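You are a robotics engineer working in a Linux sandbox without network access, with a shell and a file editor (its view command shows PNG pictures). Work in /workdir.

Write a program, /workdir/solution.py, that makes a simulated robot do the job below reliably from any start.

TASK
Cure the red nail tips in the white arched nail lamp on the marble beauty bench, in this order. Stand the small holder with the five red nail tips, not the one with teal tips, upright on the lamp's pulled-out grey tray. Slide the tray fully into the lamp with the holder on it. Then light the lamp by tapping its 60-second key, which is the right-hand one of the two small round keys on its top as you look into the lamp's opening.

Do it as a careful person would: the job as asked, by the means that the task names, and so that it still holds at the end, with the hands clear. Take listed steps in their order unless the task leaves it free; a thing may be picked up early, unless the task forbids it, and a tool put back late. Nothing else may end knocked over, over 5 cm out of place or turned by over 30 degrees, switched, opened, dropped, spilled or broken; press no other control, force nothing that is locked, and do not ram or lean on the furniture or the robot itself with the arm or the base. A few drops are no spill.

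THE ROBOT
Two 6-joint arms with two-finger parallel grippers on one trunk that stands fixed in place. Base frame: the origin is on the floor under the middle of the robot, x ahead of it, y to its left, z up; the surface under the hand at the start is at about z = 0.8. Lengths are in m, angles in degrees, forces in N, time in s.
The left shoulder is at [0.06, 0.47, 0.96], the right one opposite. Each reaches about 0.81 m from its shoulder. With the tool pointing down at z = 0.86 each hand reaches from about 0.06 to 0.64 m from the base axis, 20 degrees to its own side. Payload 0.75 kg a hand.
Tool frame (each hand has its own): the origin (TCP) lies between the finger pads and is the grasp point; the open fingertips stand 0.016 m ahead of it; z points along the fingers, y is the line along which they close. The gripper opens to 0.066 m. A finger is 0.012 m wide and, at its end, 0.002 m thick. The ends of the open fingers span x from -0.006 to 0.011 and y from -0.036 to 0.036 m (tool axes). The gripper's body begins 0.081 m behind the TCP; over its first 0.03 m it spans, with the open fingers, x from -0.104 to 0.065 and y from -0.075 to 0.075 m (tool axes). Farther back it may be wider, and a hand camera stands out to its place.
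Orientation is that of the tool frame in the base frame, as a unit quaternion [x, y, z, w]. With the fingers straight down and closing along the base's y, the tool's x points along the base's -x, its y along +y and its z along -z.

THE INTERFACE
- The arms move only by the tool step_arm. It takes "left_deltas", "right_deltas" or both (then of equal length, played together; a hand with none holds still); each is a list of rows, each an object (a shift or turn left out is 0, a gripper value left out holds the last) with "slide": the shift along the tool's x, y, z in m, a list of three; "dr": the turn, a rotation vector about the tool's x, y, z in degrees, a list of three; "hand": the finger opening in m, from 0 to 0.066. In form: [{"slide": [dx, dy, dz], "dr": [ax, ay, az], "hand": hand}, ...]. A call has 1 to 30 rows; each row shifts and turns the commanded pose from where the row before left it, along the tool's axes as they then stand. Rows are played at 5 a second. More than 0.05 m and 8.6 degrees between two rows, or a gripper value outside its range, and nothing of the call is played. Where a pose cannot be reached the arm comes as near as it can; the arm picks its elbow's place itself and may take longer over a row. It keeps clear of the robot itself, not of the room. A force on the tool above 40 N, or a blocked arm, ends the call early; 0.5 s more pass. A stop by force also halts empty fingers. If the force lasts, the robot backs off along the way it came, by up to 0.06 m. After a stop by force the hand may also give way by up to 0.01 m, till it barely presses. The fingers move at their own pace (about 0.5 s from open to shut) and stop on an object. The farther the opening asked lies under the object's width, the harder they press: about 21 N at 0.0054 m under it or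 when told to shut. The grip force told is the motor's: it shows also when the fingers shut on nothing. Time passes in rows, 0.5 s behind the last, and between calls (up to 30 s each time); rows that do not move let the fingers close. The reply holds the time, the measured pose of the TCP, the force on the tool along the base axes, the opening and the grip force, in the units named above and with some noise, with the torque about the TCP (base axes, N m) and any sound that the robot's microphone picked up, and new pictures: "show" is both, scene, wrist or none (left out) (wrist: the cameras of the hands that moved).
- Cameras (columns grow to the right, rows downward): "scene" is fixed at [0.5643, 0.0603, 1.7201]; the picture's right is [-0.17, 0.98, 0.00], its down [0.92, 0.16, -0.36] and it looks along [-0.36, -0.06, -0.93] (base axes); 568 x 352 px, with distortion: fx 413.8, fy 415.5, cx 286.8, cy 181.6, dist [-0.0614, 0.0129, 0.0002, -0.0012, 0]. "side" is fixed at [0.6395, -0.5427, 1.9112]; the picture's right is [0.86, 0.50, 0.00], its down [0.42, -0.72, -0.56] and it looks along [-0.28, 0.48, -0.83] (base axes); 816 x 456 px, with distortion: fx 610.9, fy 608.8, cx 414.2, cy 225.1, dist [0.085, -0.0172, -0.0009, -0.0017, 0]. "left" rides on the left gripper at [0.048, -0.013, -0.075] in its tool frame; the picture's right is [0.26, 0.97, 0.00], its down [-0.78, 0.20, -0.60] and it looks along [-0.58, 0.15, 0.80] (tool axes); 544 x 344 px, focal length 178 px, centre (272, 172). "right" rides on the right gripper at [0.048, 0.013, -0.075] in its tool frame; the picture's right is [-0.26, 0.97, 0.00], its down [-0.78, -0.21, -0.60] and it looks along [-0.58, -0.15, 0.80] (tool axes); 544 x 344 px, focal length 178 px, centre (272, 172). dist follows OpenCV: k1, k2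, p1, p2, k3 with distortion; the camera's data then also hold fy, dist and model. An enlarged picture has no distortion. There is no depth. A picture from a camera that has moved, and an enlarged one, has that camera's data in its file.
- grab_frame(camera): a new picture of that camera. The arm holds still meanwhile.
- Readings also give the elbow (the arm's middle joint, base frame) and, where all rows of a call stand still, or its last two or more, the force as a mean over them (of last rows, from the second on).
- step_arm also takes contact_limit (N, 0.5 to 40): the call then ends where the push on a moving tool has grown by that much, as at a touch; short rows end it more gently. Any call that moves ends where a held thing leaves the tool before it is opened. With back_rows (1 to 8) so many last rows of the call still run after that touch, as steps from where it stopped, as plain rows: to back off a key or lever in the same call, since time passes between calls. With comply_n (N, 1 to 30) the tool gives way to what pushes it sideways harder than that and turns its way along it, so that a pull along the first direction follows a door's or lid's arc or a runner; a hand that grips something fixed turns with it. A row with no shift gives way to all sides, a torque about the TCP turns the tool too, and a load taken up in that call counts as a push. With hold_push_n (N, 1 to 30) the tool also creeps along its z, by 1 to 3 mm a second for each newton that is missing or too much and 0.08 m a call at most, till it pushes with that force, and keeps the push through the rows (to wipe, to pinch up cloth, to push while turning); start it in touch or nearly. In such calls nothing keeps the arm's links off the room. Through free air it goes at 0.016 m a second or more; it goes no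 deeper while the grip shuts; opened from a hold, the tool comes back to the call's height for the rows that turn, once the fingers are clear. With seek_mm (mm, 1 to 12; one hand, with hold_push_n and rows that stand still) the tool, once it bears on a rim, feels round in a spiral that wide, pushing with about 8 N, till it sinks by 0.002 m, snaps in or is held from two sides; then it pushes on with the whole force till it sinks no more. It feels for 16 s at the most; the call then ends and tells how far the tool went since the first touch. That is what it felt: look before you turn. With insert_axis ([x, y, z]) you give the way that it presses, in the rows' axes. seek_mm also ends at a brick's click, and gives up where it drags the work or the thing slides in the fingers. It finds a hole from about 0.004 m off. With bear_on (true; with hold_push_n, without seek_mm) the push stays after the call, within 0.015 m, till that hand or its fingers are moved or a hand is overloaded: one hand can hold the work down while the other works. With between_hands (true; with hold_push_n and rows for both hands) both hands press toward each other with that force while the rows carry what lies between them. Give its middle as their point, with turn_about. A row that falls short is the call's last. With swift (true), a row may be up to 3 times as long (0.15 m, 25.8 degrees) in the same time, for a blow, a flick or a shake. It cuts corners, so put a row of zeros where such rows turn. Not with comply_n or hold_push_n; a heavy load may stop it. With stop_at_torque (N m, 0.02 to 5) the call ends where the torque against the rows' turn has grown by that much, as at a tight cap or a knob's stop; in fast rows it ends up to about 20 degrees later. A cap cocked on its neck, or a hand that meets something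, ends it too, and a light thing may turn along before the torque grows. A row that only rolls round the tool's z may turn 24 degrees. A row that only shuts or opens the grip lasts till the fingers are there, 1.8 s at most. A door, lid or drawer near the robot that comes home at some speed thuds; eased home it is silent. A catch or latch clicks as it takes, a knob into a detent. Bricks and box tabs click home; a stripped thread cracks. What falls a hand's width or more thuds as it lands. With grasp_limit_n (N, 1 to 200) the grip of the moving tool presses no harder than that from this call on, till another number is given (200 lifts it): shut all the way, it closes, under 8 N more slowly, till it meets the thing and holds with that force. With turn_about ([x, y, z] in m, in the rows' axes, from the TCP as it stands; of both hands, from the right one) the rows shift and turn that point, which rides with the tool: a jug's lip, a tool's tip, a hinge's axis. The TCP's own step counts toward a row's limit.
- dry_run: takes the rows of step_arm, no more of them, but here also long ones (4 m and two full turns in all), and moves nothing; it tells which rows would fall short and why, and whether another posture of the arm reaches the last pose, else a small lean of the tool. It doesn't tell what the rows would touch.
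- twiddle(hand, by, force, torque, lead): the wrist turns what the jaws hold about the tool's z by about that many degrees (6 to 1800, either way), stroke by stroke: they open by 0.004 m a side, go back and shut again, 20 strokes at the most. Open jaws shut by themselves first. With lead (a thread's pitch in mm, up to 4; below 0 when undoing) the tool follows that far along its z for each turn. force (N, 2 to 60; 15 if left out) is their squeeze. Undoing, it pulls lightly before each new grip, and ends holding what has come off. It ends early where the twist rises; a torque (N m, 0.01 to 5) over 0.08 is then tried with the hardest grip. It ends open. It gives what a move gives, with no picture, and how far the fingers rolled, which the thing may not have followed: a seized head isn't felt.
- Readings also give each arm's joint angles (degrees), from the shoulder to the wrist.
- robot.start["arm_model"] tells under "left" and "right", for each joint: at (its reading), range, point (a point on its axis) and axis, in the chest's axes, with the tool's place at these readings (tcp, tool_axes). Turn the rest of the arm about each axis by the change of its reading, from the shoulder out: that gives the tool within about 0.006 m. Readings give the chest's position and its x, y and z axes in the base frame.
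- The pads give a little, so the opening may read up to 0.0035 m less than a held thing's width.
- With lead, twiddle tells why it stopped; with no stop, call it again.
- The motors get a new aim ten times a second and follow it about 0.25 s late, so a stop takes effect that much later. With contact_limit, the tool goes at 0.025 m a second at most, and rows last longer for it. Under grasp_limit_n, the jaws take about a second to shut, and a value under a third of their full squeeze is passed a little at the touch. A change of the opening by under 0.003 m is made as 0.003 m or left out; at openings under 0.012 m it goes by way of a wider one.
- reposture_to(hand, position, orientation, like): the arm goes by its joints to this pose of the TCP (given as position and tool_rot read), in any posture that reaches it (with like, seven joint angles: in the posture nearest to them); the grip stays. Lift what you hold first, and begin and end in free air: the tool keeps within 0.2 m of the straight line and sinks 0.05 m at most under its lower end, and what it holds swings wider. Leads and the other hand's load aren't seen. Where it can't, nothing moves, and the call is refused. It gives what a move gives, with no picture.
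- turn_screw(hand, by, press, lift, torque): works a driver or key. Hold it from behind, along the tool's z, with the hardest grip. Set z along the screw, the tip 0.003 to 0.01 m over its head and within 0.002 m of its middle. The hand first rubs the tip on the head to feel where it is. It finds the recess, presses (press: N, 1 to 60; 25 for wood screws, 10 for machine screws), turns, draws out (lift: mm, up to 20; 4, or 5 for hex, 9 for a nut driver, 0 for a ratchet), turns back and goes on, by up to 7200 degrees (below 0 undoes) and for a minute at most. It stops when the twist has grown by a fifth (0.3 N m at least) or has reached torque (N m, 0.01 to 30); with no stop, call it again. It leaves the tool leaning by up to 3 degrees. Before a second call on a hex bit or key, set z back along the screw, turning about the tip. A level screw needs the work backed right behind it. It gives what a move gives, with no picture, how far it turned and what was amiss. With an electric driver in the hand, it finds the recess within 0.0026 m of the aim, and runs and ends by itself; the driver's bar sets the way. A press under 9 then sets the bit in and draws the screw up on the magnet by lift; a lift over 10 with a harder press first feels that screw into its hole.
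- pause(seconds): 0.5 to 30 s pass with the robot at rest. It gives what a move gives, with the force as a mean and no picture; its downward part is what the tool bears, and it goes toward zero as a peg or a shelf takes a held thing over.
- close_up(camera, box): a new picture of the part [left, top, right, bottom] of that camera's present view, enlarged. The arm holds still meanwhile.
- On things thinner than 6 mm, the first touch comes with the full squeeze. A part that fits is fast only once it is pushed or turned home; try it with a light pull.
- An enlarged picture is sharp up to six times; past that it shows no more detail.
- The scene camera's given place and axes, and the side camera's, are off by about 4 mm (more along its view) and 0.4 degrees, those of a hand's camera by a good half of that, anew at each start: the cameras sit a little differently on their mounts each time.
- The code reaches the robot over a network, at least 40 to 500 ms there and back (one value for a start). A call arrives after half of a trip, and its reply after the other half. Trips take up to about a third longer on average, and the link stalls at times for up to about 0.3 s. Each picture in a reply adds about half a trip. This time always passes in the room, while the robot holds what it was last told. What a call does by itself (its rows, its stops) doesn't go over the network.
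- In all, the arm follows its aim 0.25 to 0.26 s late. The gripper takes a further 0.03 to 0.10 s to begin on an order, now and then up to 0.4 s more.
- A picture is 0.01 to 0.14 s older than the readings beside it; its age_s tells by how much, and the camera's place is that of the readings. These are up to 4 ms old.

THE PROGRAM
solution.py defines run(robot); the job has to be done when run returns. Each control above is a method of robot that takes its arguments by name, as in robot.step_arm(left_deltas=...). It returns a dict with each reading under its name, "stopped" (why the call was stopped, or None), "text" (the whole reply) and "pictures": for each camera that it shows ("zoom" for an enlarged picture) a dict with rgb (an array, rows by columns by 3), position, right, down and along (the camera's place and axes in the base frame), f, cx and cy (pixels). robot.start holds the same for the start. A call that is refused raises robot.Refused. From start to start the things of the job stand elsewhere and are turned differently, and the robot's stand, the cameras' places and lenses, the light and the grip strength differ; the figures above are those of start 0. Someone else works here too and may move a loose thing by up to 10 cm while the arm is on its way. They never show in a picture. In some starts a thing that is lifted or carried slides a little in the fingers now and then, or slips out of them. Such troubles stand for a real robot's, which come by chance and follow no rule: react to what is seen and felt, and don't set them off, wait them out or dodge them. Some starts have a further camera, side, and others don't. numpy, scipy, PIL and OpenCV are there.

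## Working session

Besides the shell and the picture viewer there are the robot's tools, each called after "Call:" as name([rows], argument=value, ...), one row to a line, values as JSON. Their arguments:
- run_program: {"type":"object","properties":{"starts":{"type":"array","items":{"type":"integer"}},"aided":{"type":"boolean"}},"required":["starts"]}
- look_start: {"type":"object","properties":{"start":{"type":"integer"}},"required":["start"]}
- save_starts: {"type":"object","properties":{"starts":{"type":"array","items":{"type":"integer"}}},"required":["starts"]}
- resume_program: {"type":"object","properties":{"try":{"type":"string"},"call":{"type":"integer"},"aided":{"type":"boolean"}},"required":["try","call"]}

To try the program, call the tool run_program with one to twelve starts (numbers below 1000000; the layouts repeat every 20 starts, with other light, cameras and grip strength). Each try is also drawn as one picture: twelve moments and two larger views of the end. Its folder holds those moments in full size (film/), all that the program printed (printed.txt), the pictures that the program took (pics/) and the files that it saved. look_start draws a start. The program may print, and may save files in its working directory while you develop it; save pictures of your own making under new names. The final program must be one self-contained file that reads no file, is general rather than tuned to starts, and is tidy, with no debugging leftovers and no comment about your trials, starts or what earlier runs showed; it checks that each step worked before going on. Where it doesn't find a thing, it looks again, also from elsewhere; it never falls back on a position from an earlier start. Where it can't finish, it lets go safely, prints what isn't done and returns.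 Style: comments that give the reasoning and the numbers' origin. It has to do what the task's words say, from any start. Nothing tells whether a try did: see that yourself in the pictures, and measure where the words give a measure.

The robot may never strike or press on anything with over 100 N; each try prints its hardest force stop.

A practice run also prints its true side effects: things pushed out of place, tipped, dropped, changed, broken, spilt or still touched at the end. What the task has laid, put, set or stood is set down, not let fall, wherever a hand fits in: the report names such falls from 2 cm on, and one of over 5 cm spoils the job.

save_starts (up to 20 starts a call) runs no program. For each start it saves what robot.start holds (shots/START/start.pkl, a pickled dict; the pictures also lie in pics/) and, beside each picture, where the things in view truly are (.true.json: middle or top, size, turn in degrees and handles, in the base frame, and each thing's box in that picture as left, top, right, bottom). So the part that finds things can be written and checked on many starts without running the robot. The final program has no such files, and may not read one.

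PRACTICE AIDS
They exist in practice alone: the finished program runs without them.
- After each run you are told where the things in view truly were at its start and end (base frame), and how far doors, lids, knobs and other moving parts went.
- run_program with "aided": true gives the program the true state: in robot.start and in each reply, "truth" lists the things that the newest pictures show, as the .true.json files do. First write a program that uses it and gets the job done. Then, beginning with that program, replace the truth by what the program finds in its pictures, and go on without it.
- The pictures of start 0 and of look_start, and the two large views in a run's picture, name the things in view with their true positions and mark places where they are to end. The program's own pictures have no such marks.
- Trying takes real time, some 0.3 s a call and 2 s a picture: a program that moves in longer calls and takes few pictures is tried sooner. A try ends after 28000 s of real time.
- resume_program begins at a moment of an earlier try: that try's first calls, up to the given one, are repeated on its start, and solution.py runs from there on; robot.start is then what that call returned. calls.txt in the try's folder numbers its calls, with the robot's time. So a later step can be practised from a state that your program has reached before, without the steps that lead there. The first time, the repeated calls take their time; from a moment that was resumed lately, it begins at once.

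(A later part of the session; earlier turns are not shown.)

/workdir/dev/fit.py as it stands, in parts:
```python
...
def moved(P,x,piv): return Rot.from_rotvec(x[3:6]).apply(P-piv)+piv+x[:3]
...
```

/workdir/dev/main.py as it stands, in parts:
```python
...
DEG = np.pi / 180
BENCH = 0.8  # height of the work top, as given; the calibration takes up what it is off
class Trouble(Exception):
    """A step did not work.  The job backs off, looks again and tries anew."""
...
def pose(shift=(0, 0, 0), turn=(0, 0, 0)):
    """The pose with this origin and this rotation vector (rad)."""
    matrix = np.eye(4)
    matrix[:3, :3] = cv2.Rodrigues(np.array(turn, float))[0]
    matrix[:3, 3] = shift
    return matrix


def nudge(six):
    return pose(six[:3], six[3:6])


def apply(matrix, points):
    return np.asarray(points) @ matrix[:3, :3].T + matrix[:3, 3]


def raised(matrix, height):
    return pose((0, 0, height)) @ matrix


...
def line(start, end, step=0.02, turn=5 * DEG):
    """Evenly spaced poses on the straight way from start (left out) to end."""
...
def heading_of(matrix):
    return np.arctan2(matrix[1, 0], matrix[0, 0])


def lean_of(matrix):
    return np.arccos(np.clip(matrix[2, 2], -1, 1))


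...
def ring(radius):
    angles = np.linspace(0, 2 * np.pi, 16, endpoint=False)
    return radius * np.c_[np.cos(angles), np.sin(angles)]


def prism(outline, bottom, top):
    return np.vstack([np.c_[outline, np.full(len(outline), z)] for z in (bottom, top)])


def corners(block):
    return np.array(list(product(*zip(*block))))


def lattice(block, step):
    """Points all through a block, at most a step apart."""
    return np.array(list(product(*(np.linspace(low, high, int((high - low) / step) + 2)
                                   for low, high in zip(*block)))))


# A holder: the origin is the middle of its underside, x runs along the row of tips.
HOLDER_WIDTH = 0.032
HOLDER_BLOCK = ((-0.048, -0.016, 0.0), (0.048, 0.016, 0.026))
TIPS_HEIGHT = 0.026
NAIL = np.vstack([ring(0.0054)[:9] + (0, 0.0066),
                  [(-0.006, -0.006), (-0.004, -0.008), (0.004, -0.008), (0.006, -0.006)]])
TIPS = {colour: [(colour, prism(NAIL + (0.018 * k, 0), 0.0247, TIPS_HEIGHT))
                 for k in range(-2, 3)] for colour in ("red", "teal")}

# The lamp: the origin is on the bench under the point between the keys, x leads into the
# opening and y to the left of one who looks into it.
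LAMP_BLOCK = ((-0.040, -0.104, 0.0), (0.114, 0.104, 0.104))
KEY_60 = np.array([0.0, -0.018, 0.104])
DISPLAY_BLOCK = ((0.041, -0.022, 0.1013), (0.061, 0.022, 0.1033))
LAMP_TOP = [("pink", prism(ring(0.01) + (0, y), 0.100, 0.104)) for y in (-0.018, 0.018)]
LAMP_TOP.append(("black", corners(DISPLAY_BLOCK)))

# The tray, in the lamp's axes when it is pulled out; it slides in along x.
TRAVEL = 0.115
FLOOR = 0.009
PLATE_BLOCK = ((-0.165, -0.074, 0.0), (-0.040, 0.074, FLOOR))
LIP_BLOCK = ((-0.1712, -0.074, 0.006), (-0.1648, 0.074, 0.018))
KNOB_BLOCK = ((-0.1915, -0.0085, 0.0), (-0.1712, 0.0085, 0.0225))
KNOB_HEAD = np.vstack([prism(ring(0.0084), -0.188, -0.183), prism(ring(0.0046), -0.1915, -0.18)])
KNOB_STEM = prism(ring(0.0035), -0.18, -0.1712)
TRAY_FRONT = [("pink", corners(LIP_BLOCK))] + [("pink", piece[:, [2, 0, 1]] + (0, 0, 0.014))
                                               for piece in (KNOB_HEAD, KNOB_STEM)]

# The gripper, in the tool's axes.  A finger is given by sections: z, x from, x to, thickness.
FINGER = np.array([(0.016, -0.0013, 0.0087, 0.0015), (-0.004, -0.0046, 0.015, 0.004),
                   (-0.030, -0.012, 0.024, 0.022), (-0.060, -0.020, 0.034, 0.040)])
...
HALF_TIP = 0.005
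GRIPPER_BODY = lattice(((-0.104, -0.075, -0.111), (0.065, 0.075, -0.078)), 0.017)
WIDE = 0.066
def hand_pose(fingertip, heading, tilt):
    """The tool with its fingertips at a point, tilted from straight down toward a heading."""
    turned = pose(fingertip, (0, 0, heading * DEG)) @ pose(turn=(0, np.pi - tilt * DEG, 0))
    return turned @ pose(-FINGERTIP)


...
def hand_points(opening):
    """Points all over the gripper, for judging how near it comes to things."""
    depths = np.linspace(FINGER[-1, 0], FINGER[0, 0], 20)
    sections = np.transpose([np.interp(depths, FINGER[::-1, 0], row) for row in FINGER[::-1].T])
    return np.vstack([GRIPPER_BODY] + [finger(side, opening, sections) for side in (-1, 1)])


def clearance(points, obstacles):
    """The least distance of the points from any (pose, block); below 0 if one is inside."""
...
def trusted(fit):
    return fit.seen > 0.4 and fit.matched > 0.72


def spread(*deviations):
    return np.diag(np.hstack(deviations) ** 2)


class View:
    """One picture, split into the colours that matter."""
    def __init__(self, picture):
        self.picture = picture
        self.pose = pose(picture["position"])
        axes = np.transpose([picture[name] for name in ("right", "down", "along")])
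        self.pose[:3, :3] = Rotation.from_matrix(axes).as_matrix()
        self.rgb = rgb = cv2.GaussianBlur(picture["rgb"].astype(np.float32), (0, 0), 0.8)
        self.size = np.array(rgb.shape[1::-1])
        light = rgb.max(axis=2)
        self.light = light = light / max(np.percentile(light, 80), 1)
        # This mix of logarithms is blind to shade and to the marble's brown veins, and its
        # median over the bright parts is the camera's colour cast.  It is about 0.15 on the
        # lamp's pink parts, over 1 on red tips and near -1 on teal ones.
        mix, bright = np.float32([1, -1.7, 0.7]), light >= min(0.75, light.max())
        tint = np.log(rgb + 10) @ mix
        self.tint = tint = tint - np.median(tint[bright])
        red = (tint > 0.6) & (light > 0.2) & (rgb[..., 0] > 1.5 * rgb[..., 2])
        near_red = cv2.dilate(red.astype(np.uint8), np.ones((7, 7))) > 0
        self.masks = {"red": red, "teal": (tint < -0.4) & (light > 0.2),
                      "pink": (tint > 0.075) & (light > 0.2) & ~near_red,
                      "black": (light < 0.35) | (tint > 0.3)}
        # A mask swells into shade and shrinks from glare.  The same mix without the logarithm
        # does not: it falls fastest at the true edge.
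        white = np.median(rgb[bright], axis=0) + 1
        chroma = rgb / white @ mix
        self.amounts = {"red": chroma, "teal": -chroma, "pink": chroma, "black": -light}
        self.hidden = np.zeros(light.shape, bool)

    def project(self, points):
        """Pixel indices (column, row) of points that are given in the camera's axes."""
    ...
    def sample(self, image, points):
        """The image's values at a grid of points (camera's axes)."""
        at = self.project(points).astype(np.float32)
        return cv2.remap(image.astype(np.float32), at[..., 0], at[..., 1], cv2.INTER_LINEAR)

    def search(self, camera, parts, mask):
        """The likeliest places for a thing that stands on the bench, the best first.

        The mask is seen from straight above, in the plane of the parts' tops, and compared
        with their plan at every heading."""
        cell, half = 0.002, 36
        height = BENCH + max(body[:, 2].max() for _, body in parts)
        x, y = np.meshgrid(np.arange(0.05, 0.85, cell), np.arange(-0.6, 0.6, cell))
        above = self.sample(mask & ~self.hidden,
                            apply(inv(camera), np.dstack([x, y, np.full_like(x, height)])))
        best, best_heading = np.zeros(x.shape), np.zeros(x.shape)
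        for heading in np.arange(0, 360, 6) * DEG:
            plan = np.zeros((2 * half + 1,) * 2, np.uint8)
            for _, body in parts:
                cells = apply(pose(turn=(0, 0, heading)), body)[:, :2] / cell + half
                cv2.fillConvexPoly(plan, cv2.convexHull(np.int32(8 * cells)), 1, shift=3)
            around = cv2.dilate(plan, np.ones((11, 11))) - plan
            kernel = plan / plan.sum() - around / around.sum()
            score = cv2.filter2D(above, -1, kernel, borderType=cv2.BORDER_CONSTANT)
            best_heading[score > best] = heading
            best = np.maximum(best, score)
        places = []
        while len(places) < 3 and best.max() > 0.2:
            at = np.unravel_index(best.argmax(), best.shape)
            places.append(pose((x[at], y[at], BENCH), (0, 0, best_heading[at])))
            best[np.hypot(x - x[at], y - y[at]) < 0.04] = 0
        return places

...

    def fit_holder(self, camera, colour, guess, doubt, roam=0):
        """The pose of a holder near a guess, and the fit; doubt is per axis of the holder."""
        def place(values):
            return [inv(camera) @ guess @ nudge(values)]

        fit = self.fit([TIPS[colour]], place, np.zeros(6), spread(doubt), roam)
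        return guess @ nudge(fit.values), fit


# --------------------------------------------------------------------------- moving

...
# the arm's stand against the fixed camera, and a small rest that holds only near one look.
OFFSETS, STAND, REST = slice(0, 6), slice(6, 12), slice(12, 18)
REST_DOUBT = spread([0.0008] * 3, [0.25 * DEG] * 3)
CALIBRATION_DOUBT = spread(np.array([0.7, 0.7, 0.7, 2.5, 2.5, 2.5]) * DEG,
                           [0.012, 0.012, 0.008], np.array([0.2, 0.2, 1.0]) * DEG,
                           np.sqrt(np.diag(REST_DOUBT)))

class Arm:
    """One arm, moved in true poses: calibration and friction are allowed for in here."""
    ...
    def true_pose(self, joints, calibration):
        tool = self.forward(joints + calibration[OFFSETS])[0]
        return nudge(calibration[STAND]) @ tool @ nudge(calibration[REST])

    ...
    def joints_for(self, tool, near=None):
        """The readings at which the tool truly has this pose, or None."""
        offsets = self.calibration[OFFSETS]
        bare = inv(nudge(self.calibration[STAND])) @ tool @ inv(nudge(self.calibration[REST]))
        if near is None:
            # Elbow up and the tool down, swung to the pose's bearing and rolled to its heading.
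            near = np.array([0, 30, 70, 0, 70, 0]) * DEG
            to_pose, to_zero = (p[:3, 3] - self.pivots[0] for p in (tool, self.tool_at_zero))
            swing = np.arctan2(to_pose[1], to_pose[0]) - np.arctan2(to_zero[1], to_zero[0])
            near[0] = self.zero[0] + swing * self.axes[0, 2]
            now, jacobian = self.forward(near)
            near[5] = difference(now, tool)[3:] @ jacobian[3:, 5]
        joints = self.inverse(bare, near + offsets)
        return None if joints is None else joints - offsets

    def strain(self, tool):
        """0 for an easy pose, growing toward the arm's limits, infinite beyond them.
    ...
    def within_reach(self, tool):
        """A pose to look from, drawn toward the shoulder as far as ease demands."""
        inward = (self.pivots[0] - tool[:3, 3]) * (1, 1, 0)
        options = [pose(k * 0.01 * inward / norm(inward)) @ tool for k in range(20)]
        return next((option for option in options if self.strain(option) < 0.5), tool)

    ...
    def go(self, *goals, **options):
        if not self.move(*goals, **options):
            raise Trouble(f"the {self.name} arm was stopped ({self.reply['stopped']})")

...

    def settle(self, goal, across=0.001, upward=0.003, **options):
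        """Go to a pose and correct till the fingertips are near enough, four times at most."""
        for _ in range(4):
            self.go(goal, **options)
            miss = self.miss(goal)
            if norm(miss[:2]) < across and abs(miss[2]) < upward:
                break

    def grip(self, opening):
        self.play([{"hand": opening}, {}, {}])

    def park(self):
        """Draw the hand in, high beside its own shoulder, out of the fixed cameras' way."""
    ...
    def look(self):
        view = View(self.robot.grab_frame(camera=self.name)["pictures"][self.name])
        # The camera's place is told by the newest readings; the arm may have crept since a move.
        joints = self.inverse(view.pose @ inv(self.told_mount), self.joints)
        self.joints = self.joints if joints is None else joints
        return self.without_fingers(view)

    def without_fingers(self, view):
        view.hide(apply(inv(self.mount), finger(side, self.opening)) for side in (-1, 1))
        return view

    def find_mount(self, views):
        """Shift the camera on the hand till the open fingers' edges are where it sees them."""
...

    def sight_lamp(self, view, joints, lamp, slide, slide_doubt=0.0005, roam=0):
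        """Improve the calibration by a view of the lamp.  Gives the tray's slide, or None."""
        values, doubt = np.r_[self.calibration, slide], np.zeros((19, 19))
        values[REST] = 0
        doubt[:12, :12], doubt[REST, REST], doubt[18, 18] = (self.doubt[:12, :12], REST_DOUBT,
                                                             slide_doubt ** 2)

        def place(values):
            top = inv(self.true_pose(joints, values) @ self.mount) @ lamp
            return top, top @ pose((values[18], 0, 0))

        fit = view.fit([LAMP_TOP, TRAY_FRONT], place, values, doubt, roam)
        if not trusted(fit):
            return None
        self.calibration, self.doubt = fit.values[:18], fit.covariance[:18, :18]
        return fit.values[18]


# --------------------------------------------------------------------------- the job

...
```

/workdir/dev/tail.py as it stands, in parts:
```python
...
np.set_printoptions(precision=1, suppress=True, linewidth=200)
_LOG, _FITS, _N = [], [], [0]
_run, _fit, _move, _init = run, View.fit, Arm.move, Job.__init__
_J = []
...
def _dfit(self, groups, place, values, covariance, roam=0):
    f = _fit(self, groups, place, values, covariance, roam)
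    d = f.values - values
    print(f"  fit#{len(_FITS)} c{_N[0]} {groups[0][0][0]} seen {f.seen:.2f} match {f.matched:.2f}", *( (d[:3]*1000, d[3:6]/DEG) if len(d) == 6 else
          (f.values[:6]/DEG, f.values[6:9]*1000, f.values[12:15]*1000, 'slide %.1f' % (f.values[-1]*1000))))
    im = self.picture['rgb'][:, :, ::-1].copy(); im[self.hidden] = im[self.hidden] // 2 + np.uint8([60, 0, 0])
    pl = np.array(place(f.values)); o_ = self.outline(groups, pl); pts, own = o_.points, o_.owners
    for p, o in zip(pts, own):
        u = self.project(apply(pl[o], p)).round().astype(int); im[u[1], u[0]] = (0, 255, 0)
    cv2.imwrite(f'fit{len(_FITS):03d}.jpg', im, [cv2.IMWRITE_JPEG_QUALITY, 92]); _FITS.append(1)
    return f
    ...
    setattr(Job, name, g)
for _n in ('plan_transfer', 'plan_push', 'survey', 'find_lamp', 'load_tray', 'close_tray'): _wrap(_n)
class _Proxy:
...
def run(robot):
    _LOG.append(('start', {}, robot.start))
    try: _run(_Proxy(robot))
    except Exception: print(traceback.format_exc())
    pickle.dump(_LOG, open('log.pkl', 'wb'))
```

View /tmp/m.png

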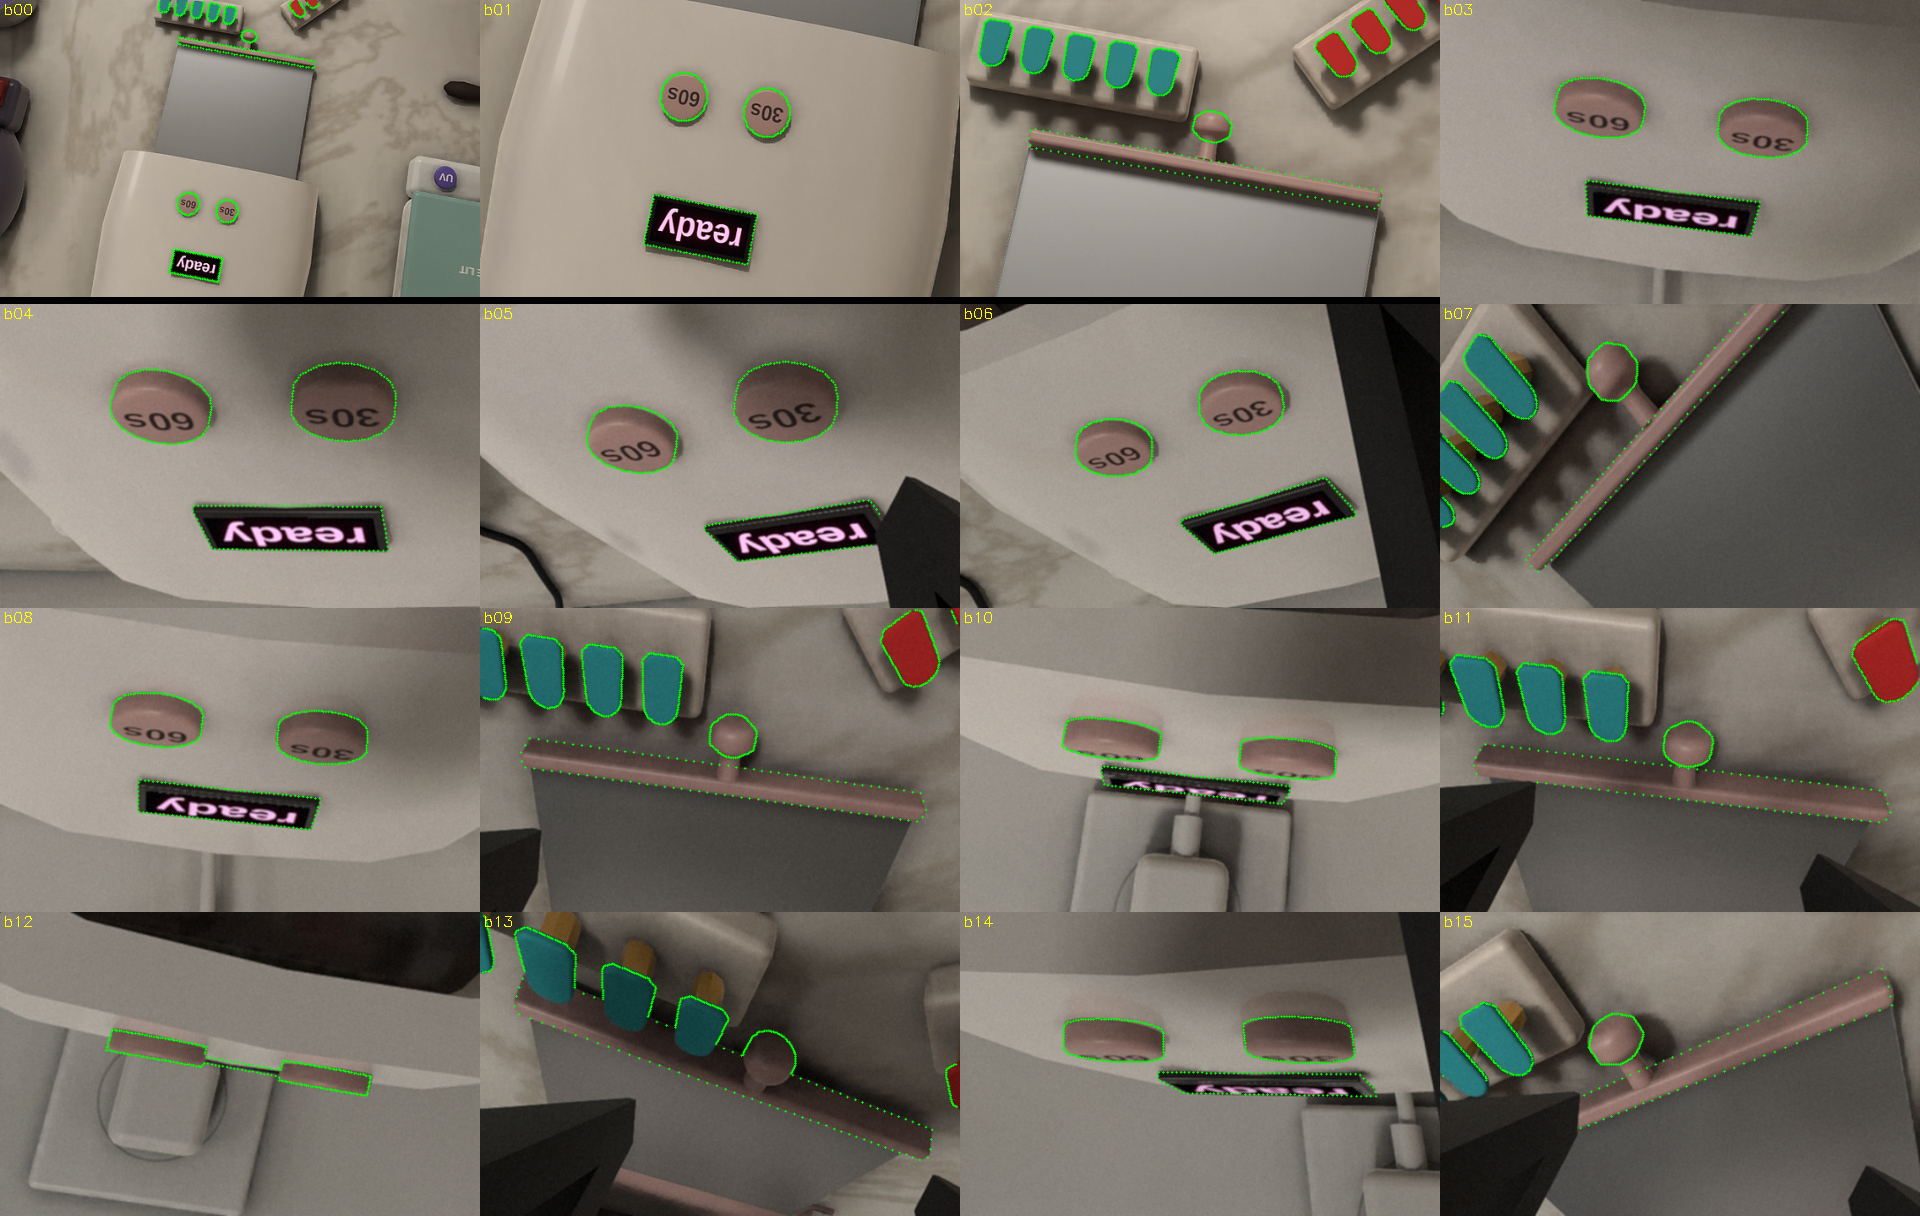

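```bash
cd /workdir && cp dev/main.py dev/main_v1.py && python3 - <<'E'
s=open('dev/main.py').read()
def rep(a,b):
    global s
    assert s.count(a)==1,(s.count(a),a)
    s=s.replace(a,b)
a=s.index('# A holder: the origin is'); b=s.index('# The gripper, in the tool')
s=s[:a]+'''# A holder: the origin is the middle of its underside, x runs along the row of tips.
HOLDER_WIDTH = 0.032
HOLDER_BLOCK = ((-0.048, -0.016, 0.0), (0.048, 0.016, 0.0265))
NAIL = np.vstack([ring(0.0054)[:9] + (0, 0.0063),
                  [(-0.006, -0.0058), (-0.004, -0.0078), (0.004, -0.0078), (0.006, -0.0058)]])

# The lamp: the origin is on the bench under the point between the keys, x leads into the
# opening and y to the left of one who looks into it, so the 60 s key is the one at -y.
LAMP_BLOCK = ((-0.040, -0.104, 0.0), (0.114, 0.104, 0.103))
KEY_60 = np.array([0.0, -0.018, 0.103])
DISPLAY_BLOCK = ((0.0403, -0.0218, 0.1002), (0.0599, 0.0218, 0.1015))

# What each thing is known by: five tips, or two keys and a display.
PARTS = {colour: [(colour, prism(NAIL + (0.0179 * k, 0), 0.0252, 0.0265)) for k in range(-2, 3)]
         for colour in ("red", "teal")}
PARTS["lamp"] = [("pink", prism(ring(0.0098) + (0, y), 0.0986, 0.1028)) for y in (-0.018, 0.018)]
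PARTS["lamp"].append(("black", corners(DISPLAY_BLOCK)))

# The tray, in the lamp's axes when it is pulled out; it slides in along x.
TRAVEL = 0.115
FLOOR = 0.009
PLATE_BLOCK = ((-0.165, -0.074, 0.0), (-0.045, 0.074, FLOOR))
LIP_BLOCK = ((-0.1707, -0.074, 0.0061), (-0.1655, 0.074, 0.0173))
KNOB_BLOCK = ((-0.1915, -0.008, 0.0), (-0.1707, 0.008, 0.022))
KNOB_HEAD = np.vstack([prism(ring(0.008), -0.188, -0.183), prism(ring(0.0044), -0.1912, -0.1803)])
KNOB_STEM = prism(ring(0.0035), -0.1803, -0.1707)
TRAY_FRONT = [("pink", corners(LIP_BLOCK))] + [("pink", piece[:, [2, 0, 1]] + (0, 0, 0.014))
                                               for piece in (KNOB_HEAD, KNOB_STEM)]

'''+s[b:]
rep('''        self.masks = {"red": red, "teal": (tint < -0.4) & (light > 0.2),
                      "pink": (tint > 0.075) & (light > 0.2) & ~near_red,
                      "black": (light < 0.35) | (tint > 0.3)}
''','''        teal = (tint < -0.4) & (light > 0.2) & (rgb[..., 2] > 1.3 * rgb[..., 0])
        self.masks = {"red": red, "teal": teal, "pink": (tint > 0.075) & (light > 0.2) & ~near_red,
                      "black": (light < 0.35) | (tint > 0.3),
                      "lamp": (tint > 0.06) & (light > 0.2)}  # its keys and its lettering
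''')
rep('''    def search(self, camera, parts, mask):''','''    def search(self, camera, thing):''')
rep('''        The mask is seen from straight above, in the plane of the parts' tops, and compared
        with their plan at every heading."""
        cell, half = 0.002, 36
''','''        Its mask is seen from straight above, in the plane of its parts' tops, and compared
        with their plan at every heading."""
        parts, cell, half = PARTS[thing], 0.002, 36
''')
rep('self.sample(mask & ~self.hidden,','self.sample(self.masks[thing] & ~self.hidden,')
rep('while len(places) < 3 and','while len(places) < 4 and')
a=s.index('    def fit_holder('); b=s.index('# --------------------------------------------------------------------------- moving')
s=s[:a]+'''    def fit_thing(self, camera, thing, guess, doubt, roam=0):
        """The pose of a thing near a guess, and the fit; doubt is per axis of the thing."""
        def place(values):
            return [inv(camera) @ guess @ nudge(values)]

        fit = self.fit([PARTS[thing]], place, np.zeros(6), spread(doubt), roam)
        return guess @ nudge(fit.values), fit


'''+s[b:]
a=s.index('    def sight_lamp(self, view, joints'); b=s.index('# --------------------------------------------------------------------------- the job')
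s=s[:a]+'''    def learn(self, view, joints, lamp, tray, roam):
        """Improve the calibration by a view of the lamp and its tray; False if it won't fit."""
        values, doubt = self.calibration.copy(), CALIBRATION_DOUBT.copy()
        values[REST], doubt[LASTING, LASTING] = 0, self.doubt[LASTING, LASTING]

        def place(values):
            to_camera = inv(self.true_pose(joints, values) @ self.mount)
            return to_camera @ lamp, to_camera @ tray

        fit = view.fit([PARTS["lamp"], TRAY_FRONT], place, values, doubt, roam)
        if trusted(fit):
            self.calibration[LASTING], self.doubt = fit.values[LASTING], fit.covariance
        return trusted(fit)


'''+s[b:]
rep('''OFFSETS, STAND, REST = slice(0, 6), slice(6, 12), slice(12, 18)
REST_DOUBT = spread([0.0008] * 3, [0.25 * DEG] * 3)
''','''OFFSETS, STAND, REST, LASTING = slice(0, 6), slice(6, 12), slice(12, 18), slice(0, 12)
''')
rep('np.sqrt(np.diag(REST_DOUBT)))','[0.0006] * 3, [0.15 * DEG] * 3)')
rep('''        bare = inv(nudge(self.calibration[STAND])) @ tool @ inv(nudge(self.calibration[REST]))
''','''        bare = inv(nudge(self.calibration[STAND])) @ tool
''')
a=s.index('# --------------------------------------------------------------------------- the job')
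s=s[:a]
open('dev/base.py','w').write(s)
E
cat > dev/job.py <<'E'
# --------------------------------------------------------------------------- the job

# The fingertips take the holder's 9 mm high base from just above the bench.  It is carried
# with its underside 13 mm over the other holder's tips, and no higher, in case it slips.
GRIP_HEIGHT = 0.002
CARRY_HEIGHT = 0.040
# Where the holder is to stand: a little ahead of the middle of the tray (x = -0.105), which
# keeps the gripper's body off the lamp's face.
STAND_X = -0.117
# A thing's doubt along its own axes and about them, as seen from afar and from the hand.
ROUGH_DOUBT = [0.006, 0.006, 0.002, 2 * DEG, 2 * DEG, 6 * DEG]
CLOSE_DOUBT = [0.008, 0.008, 0.004, 1 * DEG, 3 * DEG, 5 * DEG]
# From these the lamp is seen with the wrist turned three ways, which tells its offsets
# apart: fingertips in the tray's axes, heading and tilt, for the left arm.
CALIBRATION_VIEWS = [((-0.23, 0.00, 0.15), -5, 8), ((-0.19, 0.05, 0.12), -40, 15),
                     ((-0.13, 0.07, 0.12), -85, 15)]

Transfer = namedtuple("Transfer", "cost arm grasp opening goal")


def crowding(room, enough):
    """The cost of having only so much room; none if it is enough, infinite at a touch."""
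    return np.inf if room <= 0 else 6 * max(0, 1 - room / enough) ** 2


def apart(first, second):
    return norm((first - second)[:3, 3])


class Job:
    def __init__(self, robot):
        self.robot = robot
        self.arms = [Arm(robot, "left"), Arm(robot, "right")]
        self.lamp = self.red = self.teal = None
        self.slide = 0.0  # how far the tray is in
        self.carrier = self.grasp = None  # the arm that has the holder, and how
        self.loaded = self.closed = self.lit = False

    @property
    def tray(self):
        return self.lamp @ pose((self.slide, 0, 0))

    # ---- finding things from afar

    def fixed_views(self):
        for name in ("scene", "side"):
            if name in self.robot.start["pictures"]:
                view = View(self.robot.grab_frame(camera=name)["pictures"][name])
                yield name, view, view.pose

    def all_views(self):
        """Views of the cleared bench: the fixed cameras' first, then the hands' from above."""
        for arm in self.arms:
            arm.park()
        yield from self.fixed_views()
        for arm in self.arms:
            arm.grip(WIDE)
            for y in (0.15, 0.0):
                arm.go(arm.within_reach(hand_pose((0.33, y * arm.side, BENCH + 0.2), 0, 0)))
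                yield arm.name, arm.look(), arm.camera
            arm.park()

    def close_up(self, name, view, camera, points):
        """An enlarged view of the part of a picture that holds the points."""
        at = view.project(apply(inv(camera), points))
        low = np.clip(at.min(axis=0) - 12, 0, view.size - 24)
        high = np.clip(at.max(axis=0) + 12, low + 24, view.size)
        reply = self.robot.close_up(camera=name, box=[int(edge) for edge in (*low, *high)])
        return View(reply["pictures"]["zoom"])

    def find(self, thing, name, view, camera):
        """Try the likely places in a view, each in an enlarged picture.  Gives a pose or None."""
        for guess in view.search(camera, thing):
            turns = [0]
            if thing != "lamp":
                # The tips are not quite in the middle, so it matters which way round they are.
                turns.append(np.pi)
                if self.lamp is not None and clearance(
                        [raised(guess, FLOOR / 2)[:3, 3]], [(self.tray, PLATE_BLOCK)]) < 0:
                    guess = raised(guess, FLOOR)
            extent = np.vstack([body for _, body in PARTS[thing]])
            zoom = self.close_up(name, view, camera, apply(guess, extent))
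            found, fit = max((zoom.fit_thing(camera, thing, guess @ pose(turn=(0, 0, turn)),
                                             ROUGH_DOUBT, 20) for turn in turns),
                             key=lambda result: result[1].matched)
            if trusted(fit):
                # From this far off, height and lean are better taken from what it stands on.
                return pose((*found[:2, 3], guess[2, 3]), (0, 0, heading_of(found)))
        return None

    def look_for(self, things, views):
        """The poses of those of the things that are found, going on to further views for more."""
        found = {}
        for view in views:
            for thing in things:
                if thing not in found and (place := self.find(thing, *view)) is not None:
                    found[thing] = place
            if len(found) == len(things):
                break
        return found

    def survey(self):
        """Find everything anew, since anything may have been moved."""
        # Once the tray is on its way in, the arch hides the red holder from above.
        needed = ["lamp", "red"] if self.slide < 0.02 else ["lamp"]
        found = self.look_for(needed + ["teal"], self.all_views())
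        for thing in needed:
            if thing not in found:
                raise Trouble("the lamp is not found" if thing == "lamp"
                              else "the holder with the red tips is not found")
        if "red" in needed:
            self.lamp, self.red = found["lamp"], found["red"]
            self.loaded = self.loaded and self.stands_on_tray(self.red)
        else:
            self.lamp, self.red = found["lamp"], found["lamp"] @ inv(self.lamp) @ self.red
        self.teal = found.get("teal")

    # ---- looking closely

    def calibrate(self, arm):
        if arm.calibrated:
            return
        arm.calibration, arm.doubt = np.zeros(18), CALIBRATION_DOUBT.copy()
        arm.grip(WIDE)
        looks = []
        for (x, y, z), heading, tilt in CALIBRATION_VIEWS:
            arm.go(arm.within_reach(
                self.lamp @ hand_pose((x, y * arm.side, z), heading * arm.side, tilt)))
            looks.append((arm.look(), arm.joints))
        arm.find_mount([view for view, _ in looks])
        good = 0
        for view, joints in looks:
            # 6 degrees and a centimetre are up to 45 pixels, till one view has been fitted.
            good += arm.learn(arm.without_fingers(view), joints, self.lamp, self.tray,
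                              roam=12 if good else 45)
        if good < 2:
            raise Trouble(f"the {arm.name} hand's camera does not recognise the lamp")
        arm.calibrated = True

    def sight_holder(self, arm, view, colour, guess, doubt=CLOSE_DOUBT, roam=25):
        """A holder's pose as the hand sees it, provided that it is about where it was."""
        found, fit = view.fit_thing(arm.camera, colour, guess, doubt, roam)
        if not trusted(fit) or apart(found, guess) > 0.015:
            raise Trouble(f"the {colour} holder is not where it was")
        return found

    def sight_lamp(self, arm, view, slide_doubt):
        """Take the lamp's pose and the tray's slide as the hand sees them."""
        def place(values):
            lamp = inv(arm.camera) @ self.lamp @ nudge(values)
            return lamp, lamp @ pose((self.slide + values[6], 0, 0))

        doubt = spread(0.004, 0.004, 0.002, 0.2 * DEG, 0.2 * DEG, 1.5 * DEG, slide_doubt)
        fit = view.fit([PARTS["lamp"], TRAY_FRONT], place, np.zeros(7), doubt, 10)
        if not trusted(fit):
            raise Trouble("the lamp is not where it was")
        on_tray = inv(self.tray) @ self.red
        self.lamp, self.slide = self.lamp @ nudge(fit.values), self.slide + fit.values[6]
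        self.red = self.tray @ on_tray

    def stands_on_tray(self, holder, margin=0.004):
        """Whether a holder is upright and its foot is on the tray's floor, a margin inside."""
        local = inv(self.tray) @ holder
        foot = apply(local, corners(HOLDER_BLOCK)[::2])[:, :2]
        low, high = np.array(PLATE_BLOCK)[:, :2]
        return bool(lean_of(local) < 4 * DEG and abs(local[2, 3] - FLOOR) < 0.005
                    and (foot > low + margin).all() and (foot < high - margin).all())

    def obstacles(self):
        things = [(self.lamp, LAMP_BLOCK)]
        things += [(self.tray, block) for block in (PLATE_BLOCK, LIP_BLOCK, KNOB_BLOCK)]
        return things + ([] if self.teal is None else [(self.teal, HOLDER_BLOCK)])

    # ---- step 1: the holder onto the tray

    def plan_transfer(self):
        """Choose the arm, the grasp (in the holder's axes) and the holder's place on the tray.

        The fingers close across the holder.  They may tilt along it, which the arm needs to
        reach the tray; it ends across the tray, where it has the most room."""
        obstacles, plans = self.obstacles(), []
        load = lattice(HOLDER_BLOCK, 0.012)
        for arm, flip, tilt in product(self.arms, (0, 180), (0, 10, 20, 28, 36)):
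            grasps = []
            for along, opening in product((0, -0.012, 0.012), (0.050, 0.044, 0.040)):
                height = GRIP_HEIGHT + HALF_TIP * np.sin(tilt * DEG)
                grasp = hand_pose((along, 0, height), flip, tilt)
                room = min(clearance(apply(self.red @ grasp, hand_points(opening)), obstacles),
                           (opening - HOLDER_WIDTH) / 2)
                grasps.append((crowding(room, 0.009) + 25 * abs(along), grasp, opening))
            cost, grasp, opening = min(grasps, key=lambda option: option[0])
            pick = self.red @ grasp
            cost += tilt / 30 + arm.strain(pick) + arm.strain(raised(pick, 0.05))
            if np.isinf(cost):
                continue
            moving = np.vstack([hand_points(0.046), apply(inv(grasp), load)])
            for skew in (0, 15):
                heading = (skew - 90) * arm.side - flip
                goal = self.tray @ pose((STAND_X, 0.004 * arm.side, FLOOR), (0, 0, heading * DEG))
                place = goal @ grasp
                above = raised(place, CARRY_HEIGHT - FLOOR)
                way = line(raised(pick, CARRY_HEIGHT), above, 0.03, 15 * DEG)
                room = min(clearance(apply(point, moving), obstacles) for point in way)
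                room = min(room, clearance(apply(place, GRIPPER_BODY), obstacles))
                total = cost + skew / 40 + 2 * arm.strain(above) + crowding(room, 0.014)
                plans.append(Transfer(total, arm, grasp, opening, goal))
        best = min(plans, key=lambda plan: plan.cost, default=None)
        if best is None or np.isinf(best.cost):
            raise Trouble("no arm can take the holder to the tray")
        return best

    def pick_up(self, plan):
        arm = plan.arm

        def short_by(distance):
            return self.red @ plan.grasp @ pose((0, 0, -distance))

        arm.grip(plan.opening)
        # Come in along the fingers: the holder stays in view, and they sweep no new room.
        far = short_by(0.085)
        arm.go(raised(far, max(0, arm.tool[2, 3] - far[2, 3])), far)
        for distance in (0.065, 0.042):
            arm.go(short_by(distance))
            self.red = self.sight_holder(arm, arm.look(), "red", self.red)
        arm.settle(short_by(0.034), across=0.002)
        arm.settle(short_by(0.012), across=0.002, step=0.005)
        self.red = self.sight_holder(arm, arm.look(), "red", self.red)
        if norm(arm.miss(short_by(0.012))) > 0.007:
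            raise Trouble("the holder has shifted")
        arm.go(short_by(0.003), step=0.004)
        arm.settle(short_by(0), across=0.0025, upward=0.0012, step=0.004)
        arm.grip(0.0)
        self.carrier, self.grasp = arm, inv(self.red) @ arm.tool
        self.check_hold()

    def check_hold(self):
        """See how the holder sits in the hand; it may slide there at any time."""
        arm = self.carrier
        # The pads give, so the opening may read 3.5 mm less than the width.
        if not HOLDER_WIDTH - 0.006 < arm.opening < HOLDER_WIDTH + 0.004:
            self.carrier = None
            raise Trouble("the holder is not between the fingers")
        doubt = [0.005, 0.001, 0.004, 1.5 * DEG, 8 * DEG, 1.5 * DEG]
        holder = self.sight_holder(arm, arm.look(), "red", arm.tool @ inv(self.grasp), doubt, 0)
        self.grasp = inv(holder) @ arm.tool

    def set_down(self, goal):
        """Carry the holder to a place, stand it there and draw the fingers back."""
        arm = self.carrier
        holder = arm.tool @ inv(self.grasp)
        arm.go(raised(arm.tool, BENCH + CARRY_HEIGHT - holder[2, 3]), step=0.01)
        for height, step in ((BENCH + CARRY_HEIGHT - goal[2, 3], 0.015), (0.014, 0.006),
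                             (0.004, 0.004)):
            self.check_hold()
            arm.go(raised(goal, height) @ self.grasp, step=step)
        self.check_hold()
        # Aimed 3 mm too deep, the soft arm puts it down with a few newtons.
        arm.go(raised(goal, -0.003) @ self.grasp, step=0.003)
        self.red, self.carrier = arm.tool @ inv(self.grasp), None
        arm.grip(0.048)
        arm.go(arm.tool @ pose((0, 0, -0.05)), step=0.01)

    def load_tray(self):
        plan = self.plan_transfer()
        self.calibrate(plan.arm)
        self.pick_up(plan)
        self.set_down(plan.goal)
        self.red = self.sight_holder(plan.arm, plan.arm.look(), "red", self.red)
        if not self.stands_on_tray(self.red):
            raise Trouble("the holder does not stand on the tray")
        self.loaded = True

    # ---- step 2: the tray into the lamp

    def push_pose(self, arm, y, slide, tilt):
        """Shut fingers against the lip's face; their leading corner is half way up it."""
        tip = (LIP_BLOCK[0][0] + slide - HALF_TIP * np.cos(tilt * DEG), y,
               0.0115 - HALF_TIP * np.sin(tilt * DEG))
        return self.lamp @ hand_pose(tip, -15 * arm.side, tilt)

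    def plan_push(self):
        """Choose the arm, the spot on the lip, and the tilts at the way's start and end."""
        others = [(self.lamp, LAMP_BLOCK)]
        others += [] if self.teal is None else [(self.teal, HOLDER_BLOCK)]
        hand, plans = hand_points(0), []
        for arm, y, first, last in product(self.arms, (-0.05, -0.036, -0.024, 0.024, 0.036, 0.05),
                                           (15, 28), (32, 42)):
            start = self.push_pose(arm, y, self.slide - 0.008, first)
            end = self.push_pose(arm, y, TRAVEL, last)
            cost = arm.strain(start) + 2 * arm.strain(end) + 6 * abs(y) + (last - first) / 100
            if np.isfinite(cost):
                room = min(clearance(apply(point, hand), others) for point in line(start, end))
                room = min(room, clearance(apply(start, hand), others + [(self.tray, KNOB_BLOCK)]))
                plans.append((cost + crowding(room, 0.012), arm, y, first, last))
        best = min(plans, key=lambda plan: plan[0], default=[np.inf])
        if np.isinf(best[0]):
            raise Trouble("no arm can push the tray")
        return best[1:]

    def sight_tray(self, arm):
        """Measure the tray's slide against the keys, with both between the open fingers."""
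        arm.go(arm.within_reach(self.tray @ hand_pose((-0.21, 0, 0.125), -8 * arm.side, 15)))
        arm.grip(WIDE)
        self.sight_lamp(arm, arm.look(), 0.004)

    def move_tray(self, slide):
        """Note that the tray has gone to a slide, and the holder with it."""
        self.red = self.lamp @ pose((slide - self.slide, 0, 0)) @ inv(self.lamp) @ self.red
        self.slide = slide

    def watch_push(self):
        """See by the fixed cameras, as far as the hand lets them, that only the tray goes."""
        found = self.look_for(["lamp", "red"] if self.slide < 0.02 else ["lamp"],
                              self.fixed_views())
        if "red" in found and not self.stands_on_tray(found["red"]):
            raise Trouble("the holder is no longer well on the tray")
        self.red = found.get("red", self.red)
        if "lamp" in found and apart(found["lamp"], self.lamp) > 0.01:
            raise Trouble("the lamp gives way")

    def close_tray(self):
        arm, y, first, last = self.plan_push()
        self.calibrate(arm)
        self.sight_tray(arm)
        arm.grip(0.0)
        begin = self.slide - 0.008
        start = self.push_pose(arm, y, begin, first)
        arm.go(raised(start, 0.07), raised(start, 0.04))
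        arm.settle(raised(start, 0.03), across=0.002)
        arm.go(raised(start, 0.004), step=0.005)
        arm.settle(start, across=0.003, upward=0.002, step=0.004)
        # The lamp is light and slides once the tray is home: ease it over the last 8 mm, and
        # go only as far beyond as the pictures may be off.
        reached, end, watched = begin, TRAVEL + 0.0015, -np.inf
        for _ in range(18):
            if reached > watched + 0.035 and reached < TRAVEL - 0.02:
                self.watch_push()
                watched = reached
            easing = reached > TRAVEL - 0.012
            slide = end if easing else min(reached + 0.018, TRAVEL - 0.008)
            goal = self.push_pose(arm, y, slide, np.interp(slide, (begin, TRAVEL), (first, last)))
            arm.go(goal, step=0.001 if easing else 0.004, pushing=True)
            reached = slide - arm.miss(goal) @ self.lamp[:3, 0]
            self.move_tray(np.clip(reached, self.slide, TRAVEL))
            if reached > end - 0.001:
                break
        arm.go(raised(arm.tool @ pose((0, 0, -0.03)), 0.03))
        self.sight_tray(arm)
        if self.slide < TRAVEL - 0.0015:
            raise Trouble("the tray is not fully in")
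        arm.go(arm.within_reach(self.tray @ hand_pose((-0.215, 0, 0.06), -8 * arm.side, 30)))
        holder = self.sight_holder(arm, arm.look(), "red", self.red)
        self.closed = True

    # ---- step 3: the key

    def key_pose(self, arm, tilt):
        """The shut fingers' lowest corner on the key's middle, pointing from the shoulder."""
        outward = KEY_60 - apply(inv(self.lamp), arm.pivots[0])
        tool = hand_pose(KEY_60, np.arctan2(outward[1], outward[0]) / DEG, tilt)
        return self.lamp @ tool @ pose((-HALF_TIP, 0, 0))

    def read_display(self, arm, tilt):
        arm.go(raised(self.key_pose(arm, tilt) @ pose((0, 0, -0.05)), 0.0))
        arm.grip(WIDE)
        view = arm.look()
        self.sight_lamp(arm, view, 0.001)
        self.close_up(arm.name, view, arm.camera, apply(self.lamp, corners(DISPLAY_BLOCK)))

    def light_lamp(self):
        arm, tilt = min(product(self.arms, (25, 32, 39, 46)), key=lambda option: option[1] / 40
                        + 2 * option[0].strain(raised(self.key_pose(*option), 0.03)))
        self.calibrate(arm)
        arm.grip(WIDE)
        arm.go(raised(self.key_pose(arm, tilt) @ pose((0, 0, -0.05)), 0.03))
        self.read_display(arm, tilt)
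        for depth in (0.005,):
            key = self.key_pose(arm, tilt)
            arm.grip(0.0)
            arm.settle(raised(key, 0.02), across=0.002)
            arm.settle(raised(key, 0.006), across=0.002, step=0.004)
            for d in (0.002, -0.002, -0.005, -0.008, -0.011):
                arm.go(raised(key, d), step=0.002, pushing=True)
                if "heard" in arm.reply["text"]:
                    break
            arm.go(raised(key, 0.02))
            self.read_display(arm, tilt)
        arm.park()
        for name, view, camera in self.fixed_views():
            self.close_up(name, view, view.pose, apply(self.lamp, corners(LAMP_BLOCK)))
        self.lit = True

    # ---- when a step fails

    def back_off(self):
        if self.carrier is not None:
            self.set_down(self.red)
        for arm in self.arms:
            if not arm.parked:
                arm.go(arm.tool @ pose((0, 0, -0.05)), step=0.01)


def run(robot):
    job = Job(robot)
    for _ in range(7):
        try:
            job.survey()
            if not job.loaded:
                job.load_tray()
            elif not job.closed:
                job.close_tray()
            else:
                job.light_lamp()
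                return
        except (Trouble, robot.Refused) as trouble:
            print("TROUBLE", trouble)
            job.back_off()
E
cat > dev/build.sh <<'E'
cd /workdir; cat dev/base.py dev/job.py > dev/main.py; cat dev/main.py $1 dev/tail.py > solution.py; python3 -c "import solution"
E
python3 - <<'E'
t=open('/workdir/dev/tail.py').read()
t=t.replace("if len(d) == 6 else\n          (f.values[:6]/DEG, f.values[6:9]*1000, f.values[12:15]*1000, 'slide %.1f' % (f.values[-1]*1000))))",
 "if len(d) == 6 else (d[:3]*1000, d[3:6]/DEG, 'slide %.1f' % (_J[0].slide*1000 + d[6]*1000)) if len(d) == 7 else\n          (f.values[:6]/DEG, f.values[6:9]*1000, f.values[12:15]*1000)))")
t=t.replace("'survey', 'find_lamp', 'load_tray', 'close_tray'","'survey', 'load_tray', 'close_tray', 'light_lamp'")
t=t.replace("    pickle.dump(_LOG, open('log.pkl', 'wb'))","    pickle.dump(_LOG, open('log.pkl', 'wb'))\n    open('debug.txt', 'w').write(''.join(_OUT))")
t=t.replace("_LOG, _FITS, _N = [], [], [0]","""_LOG, _FITS, _N, _OUT = [], [], [0], []
import builtins, io
def print(*a, **k):
    b = io.StringIO(); builtins.print(*a, file=b, **k); text = b.getvalue(); _OUT.append(text)
    if not text.startswith((' ', 'SURVEY', 'LOAD', 'CLOSE', 'PLAN', 'PUSH', 'LIGHT')): builtins.print(text, end='')""")
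open('/workdir/dev/tail.py','w').write(t)
E
python3 - <<'E'
s=open('/workdir/dev/base.py').read()
a=s.index('    def settle(self'); b=s.index('    def grip(self')
s=s[:a]+'''    def settle(self, goal, across, upward=0.003, **options):
        """Go to a pose and correct till the fingertips are near enough, four times at most.

        Friction leaves up to 5 mm.  A hand that is held up by more has met something, and
        correcting would only press on it."""
        for _ in range(4):
            self.go(goal, **options)
            miss = self.miss(goal)
            if miss[2] < -0.007:
                raise Trouble(f"something is under the {self.name} hand")
            if norm(miss[:2]) < across and abs(miss[2]) < upward:
                break

'''+s[b:]
open('/workdir/dev/base.py','w').write(s)
E
sh dev/build.sh
```

```text
(no output)
```

Call:
run_program(starts=[0])

```text
start 0: the program ran to its end; ended at 133 s after 110 calls; force stops 0; side effects: none; picture: runs/010_start0/film.png
truly, at the start (base frame, m): nail tip stand middle [0.281, 0.061, 0.812], turned -45.0 degrees; nail lamp tray inside top [0.425, -0.01, 0.809], turned -90.0 degrees; nail lamp tray middle [0.424, -0.01, 0.808], slid to 0.115 (shut 0.0, open 0.115); nail lamp sixty second button middle [0.53, -0.028, 0.901], slid to -0.0 (shut 0.0, open 0.003); nail tip stand middle [0.326, -0.07, 0.812], turned -90.0 degrees; wax pot middle [0.34, -0.29, 0.851], turned -90.0 degrees; ultraviolet steriliser start button middle [0.458, 0.21, 0.846], slid to -0.0 (shut 0.0, open 0.003); wax warmer power switch middle [0.455, -0.25, 0.855], turned to -7.0 degrees (shut -7.0, open 7.0); nail lamp thirty second button middle [0.53, 0.008, 0.901], slid to -0.0 (shut 0.0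, open 0.003); hair slide middle [0.29, 0.29, 0.806], turned -90.0 degrees; face brush middle [0.36, 0.29, 0.807], turned -90.0 degrees; wax warmer heat dial middle [0.429, -0.32, 0.824], turned to 0.0 degrees (shut 0.0, open 90.0); nail lamp middle [0.567, -0.01, 0.851], turned -90.0 degrees; ultraviolet steriliser lid middle [0.539, 0.29, 0.866], turned to -0.0 degrees (shut 0.0, open 100.0); ultraviolet steriliser middle [0.521, 0.29, 0.829], turned -90.0 degrees; wax warmer middle [0.535, -0.29, 0.842], turned -90.0 degrees
truly, at the end (base frame, m): nail tip stand middle [0.538, -0.015, 0.821], turned -106.0 degrees; nail lamp tray inside top [0.548, -0.01, 0.809], turned -91.0 degrees; nail lamp tray middle [0.548, -0.01, 0.808], slid to 0.0 (shut 0.0, open 0.115); nail lamp sixty second button middle [0.538, -0.027, 0.901], slid to -0.0 (shut 0.0, open 0.003); cosmetics fridge power switch middle [0.415, 0.54, 1.097], turned to 7.0 degrees (shut -7.0, open 7.0); wax pot middle [0.34, -0.29, 0.851], turned -90.0 degrees; hair slide middle [0.29, 0.29, 0.806], turned -90.0 degrees; face brush middle [0.36, 0.29, 0.807], turned -90.0 degrees; wax warmer heat dial middle [0.429, -0.32, 0.824], turned to 0.0 degrees (shut 0.0, open 90.0); wax warmer power switch middle [0.455, -0.25, 0.855], turned to -7.0 degrees (shut -7.0, open 7.0); heated roller middle [0.33, -0.56, 0.833], turned -90.0 degrees; cosmetics fridge door middle [0.405, 0.609, 0.94], turned to 0.0 degrees (shut 0.0, open 110.0); ultraviolet steriliser start button middle [0.458, 0.21, 0.846], slid to -0.0 (shut 0.0, open 0.003); gel eye mask middle [0.3, 0.59, 0.806], turned -90.0 degrees; ultraviolet steriliser middle [0.521, 0.29, 0.829], turned -90.0 degrees; ultraviolet steriliser lid middle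 [0.539, 0.29, 0.866], turned to -0.0 degrees (shut 0.0, open 100.0)
truly, parts that move: nail lamp tray slides from 0 (shut) to 115 (open) mm: 115 at the start, -0 to 115 on the way, 0 at the end; nail lamp sixty second button slides from 0 (shut) to 3 (open) mm: -0 at the start, -0 to 2.7 on the way, -0 at the end; ultraviolet steriliser start button slides from 0 (shut) to 3 (open) mm: -0 at the start, -0 to -0 on the way, -0 at the end; wax warmer power switch turns from -7 (shut) to 7 (open) degrees: -7 at the start, -7 to -7 on the way, -7 at the end; nail lamp thirty second button slides from 0 (shut) to 3 (open) mm: -0 at the start, -0 to -0 on the way, -0 at the end; wax warmer heat dial turns from 0 (shut) to 90 (open) degrees: 0 at the start, 0 to 0 on the way, 0 at the end; ultraviolet steriliser lid turns from 0 (shut) to 100 (open) degrees: -0 at the start, -0 to -0 on the way, -0 at the end; cosmetics fridge power switch turns from -7 (shut) to 7 (open) degrees: 7 at the start, 7 to 7 on the way, 7 at the end
SOUND 100 heard: click
```

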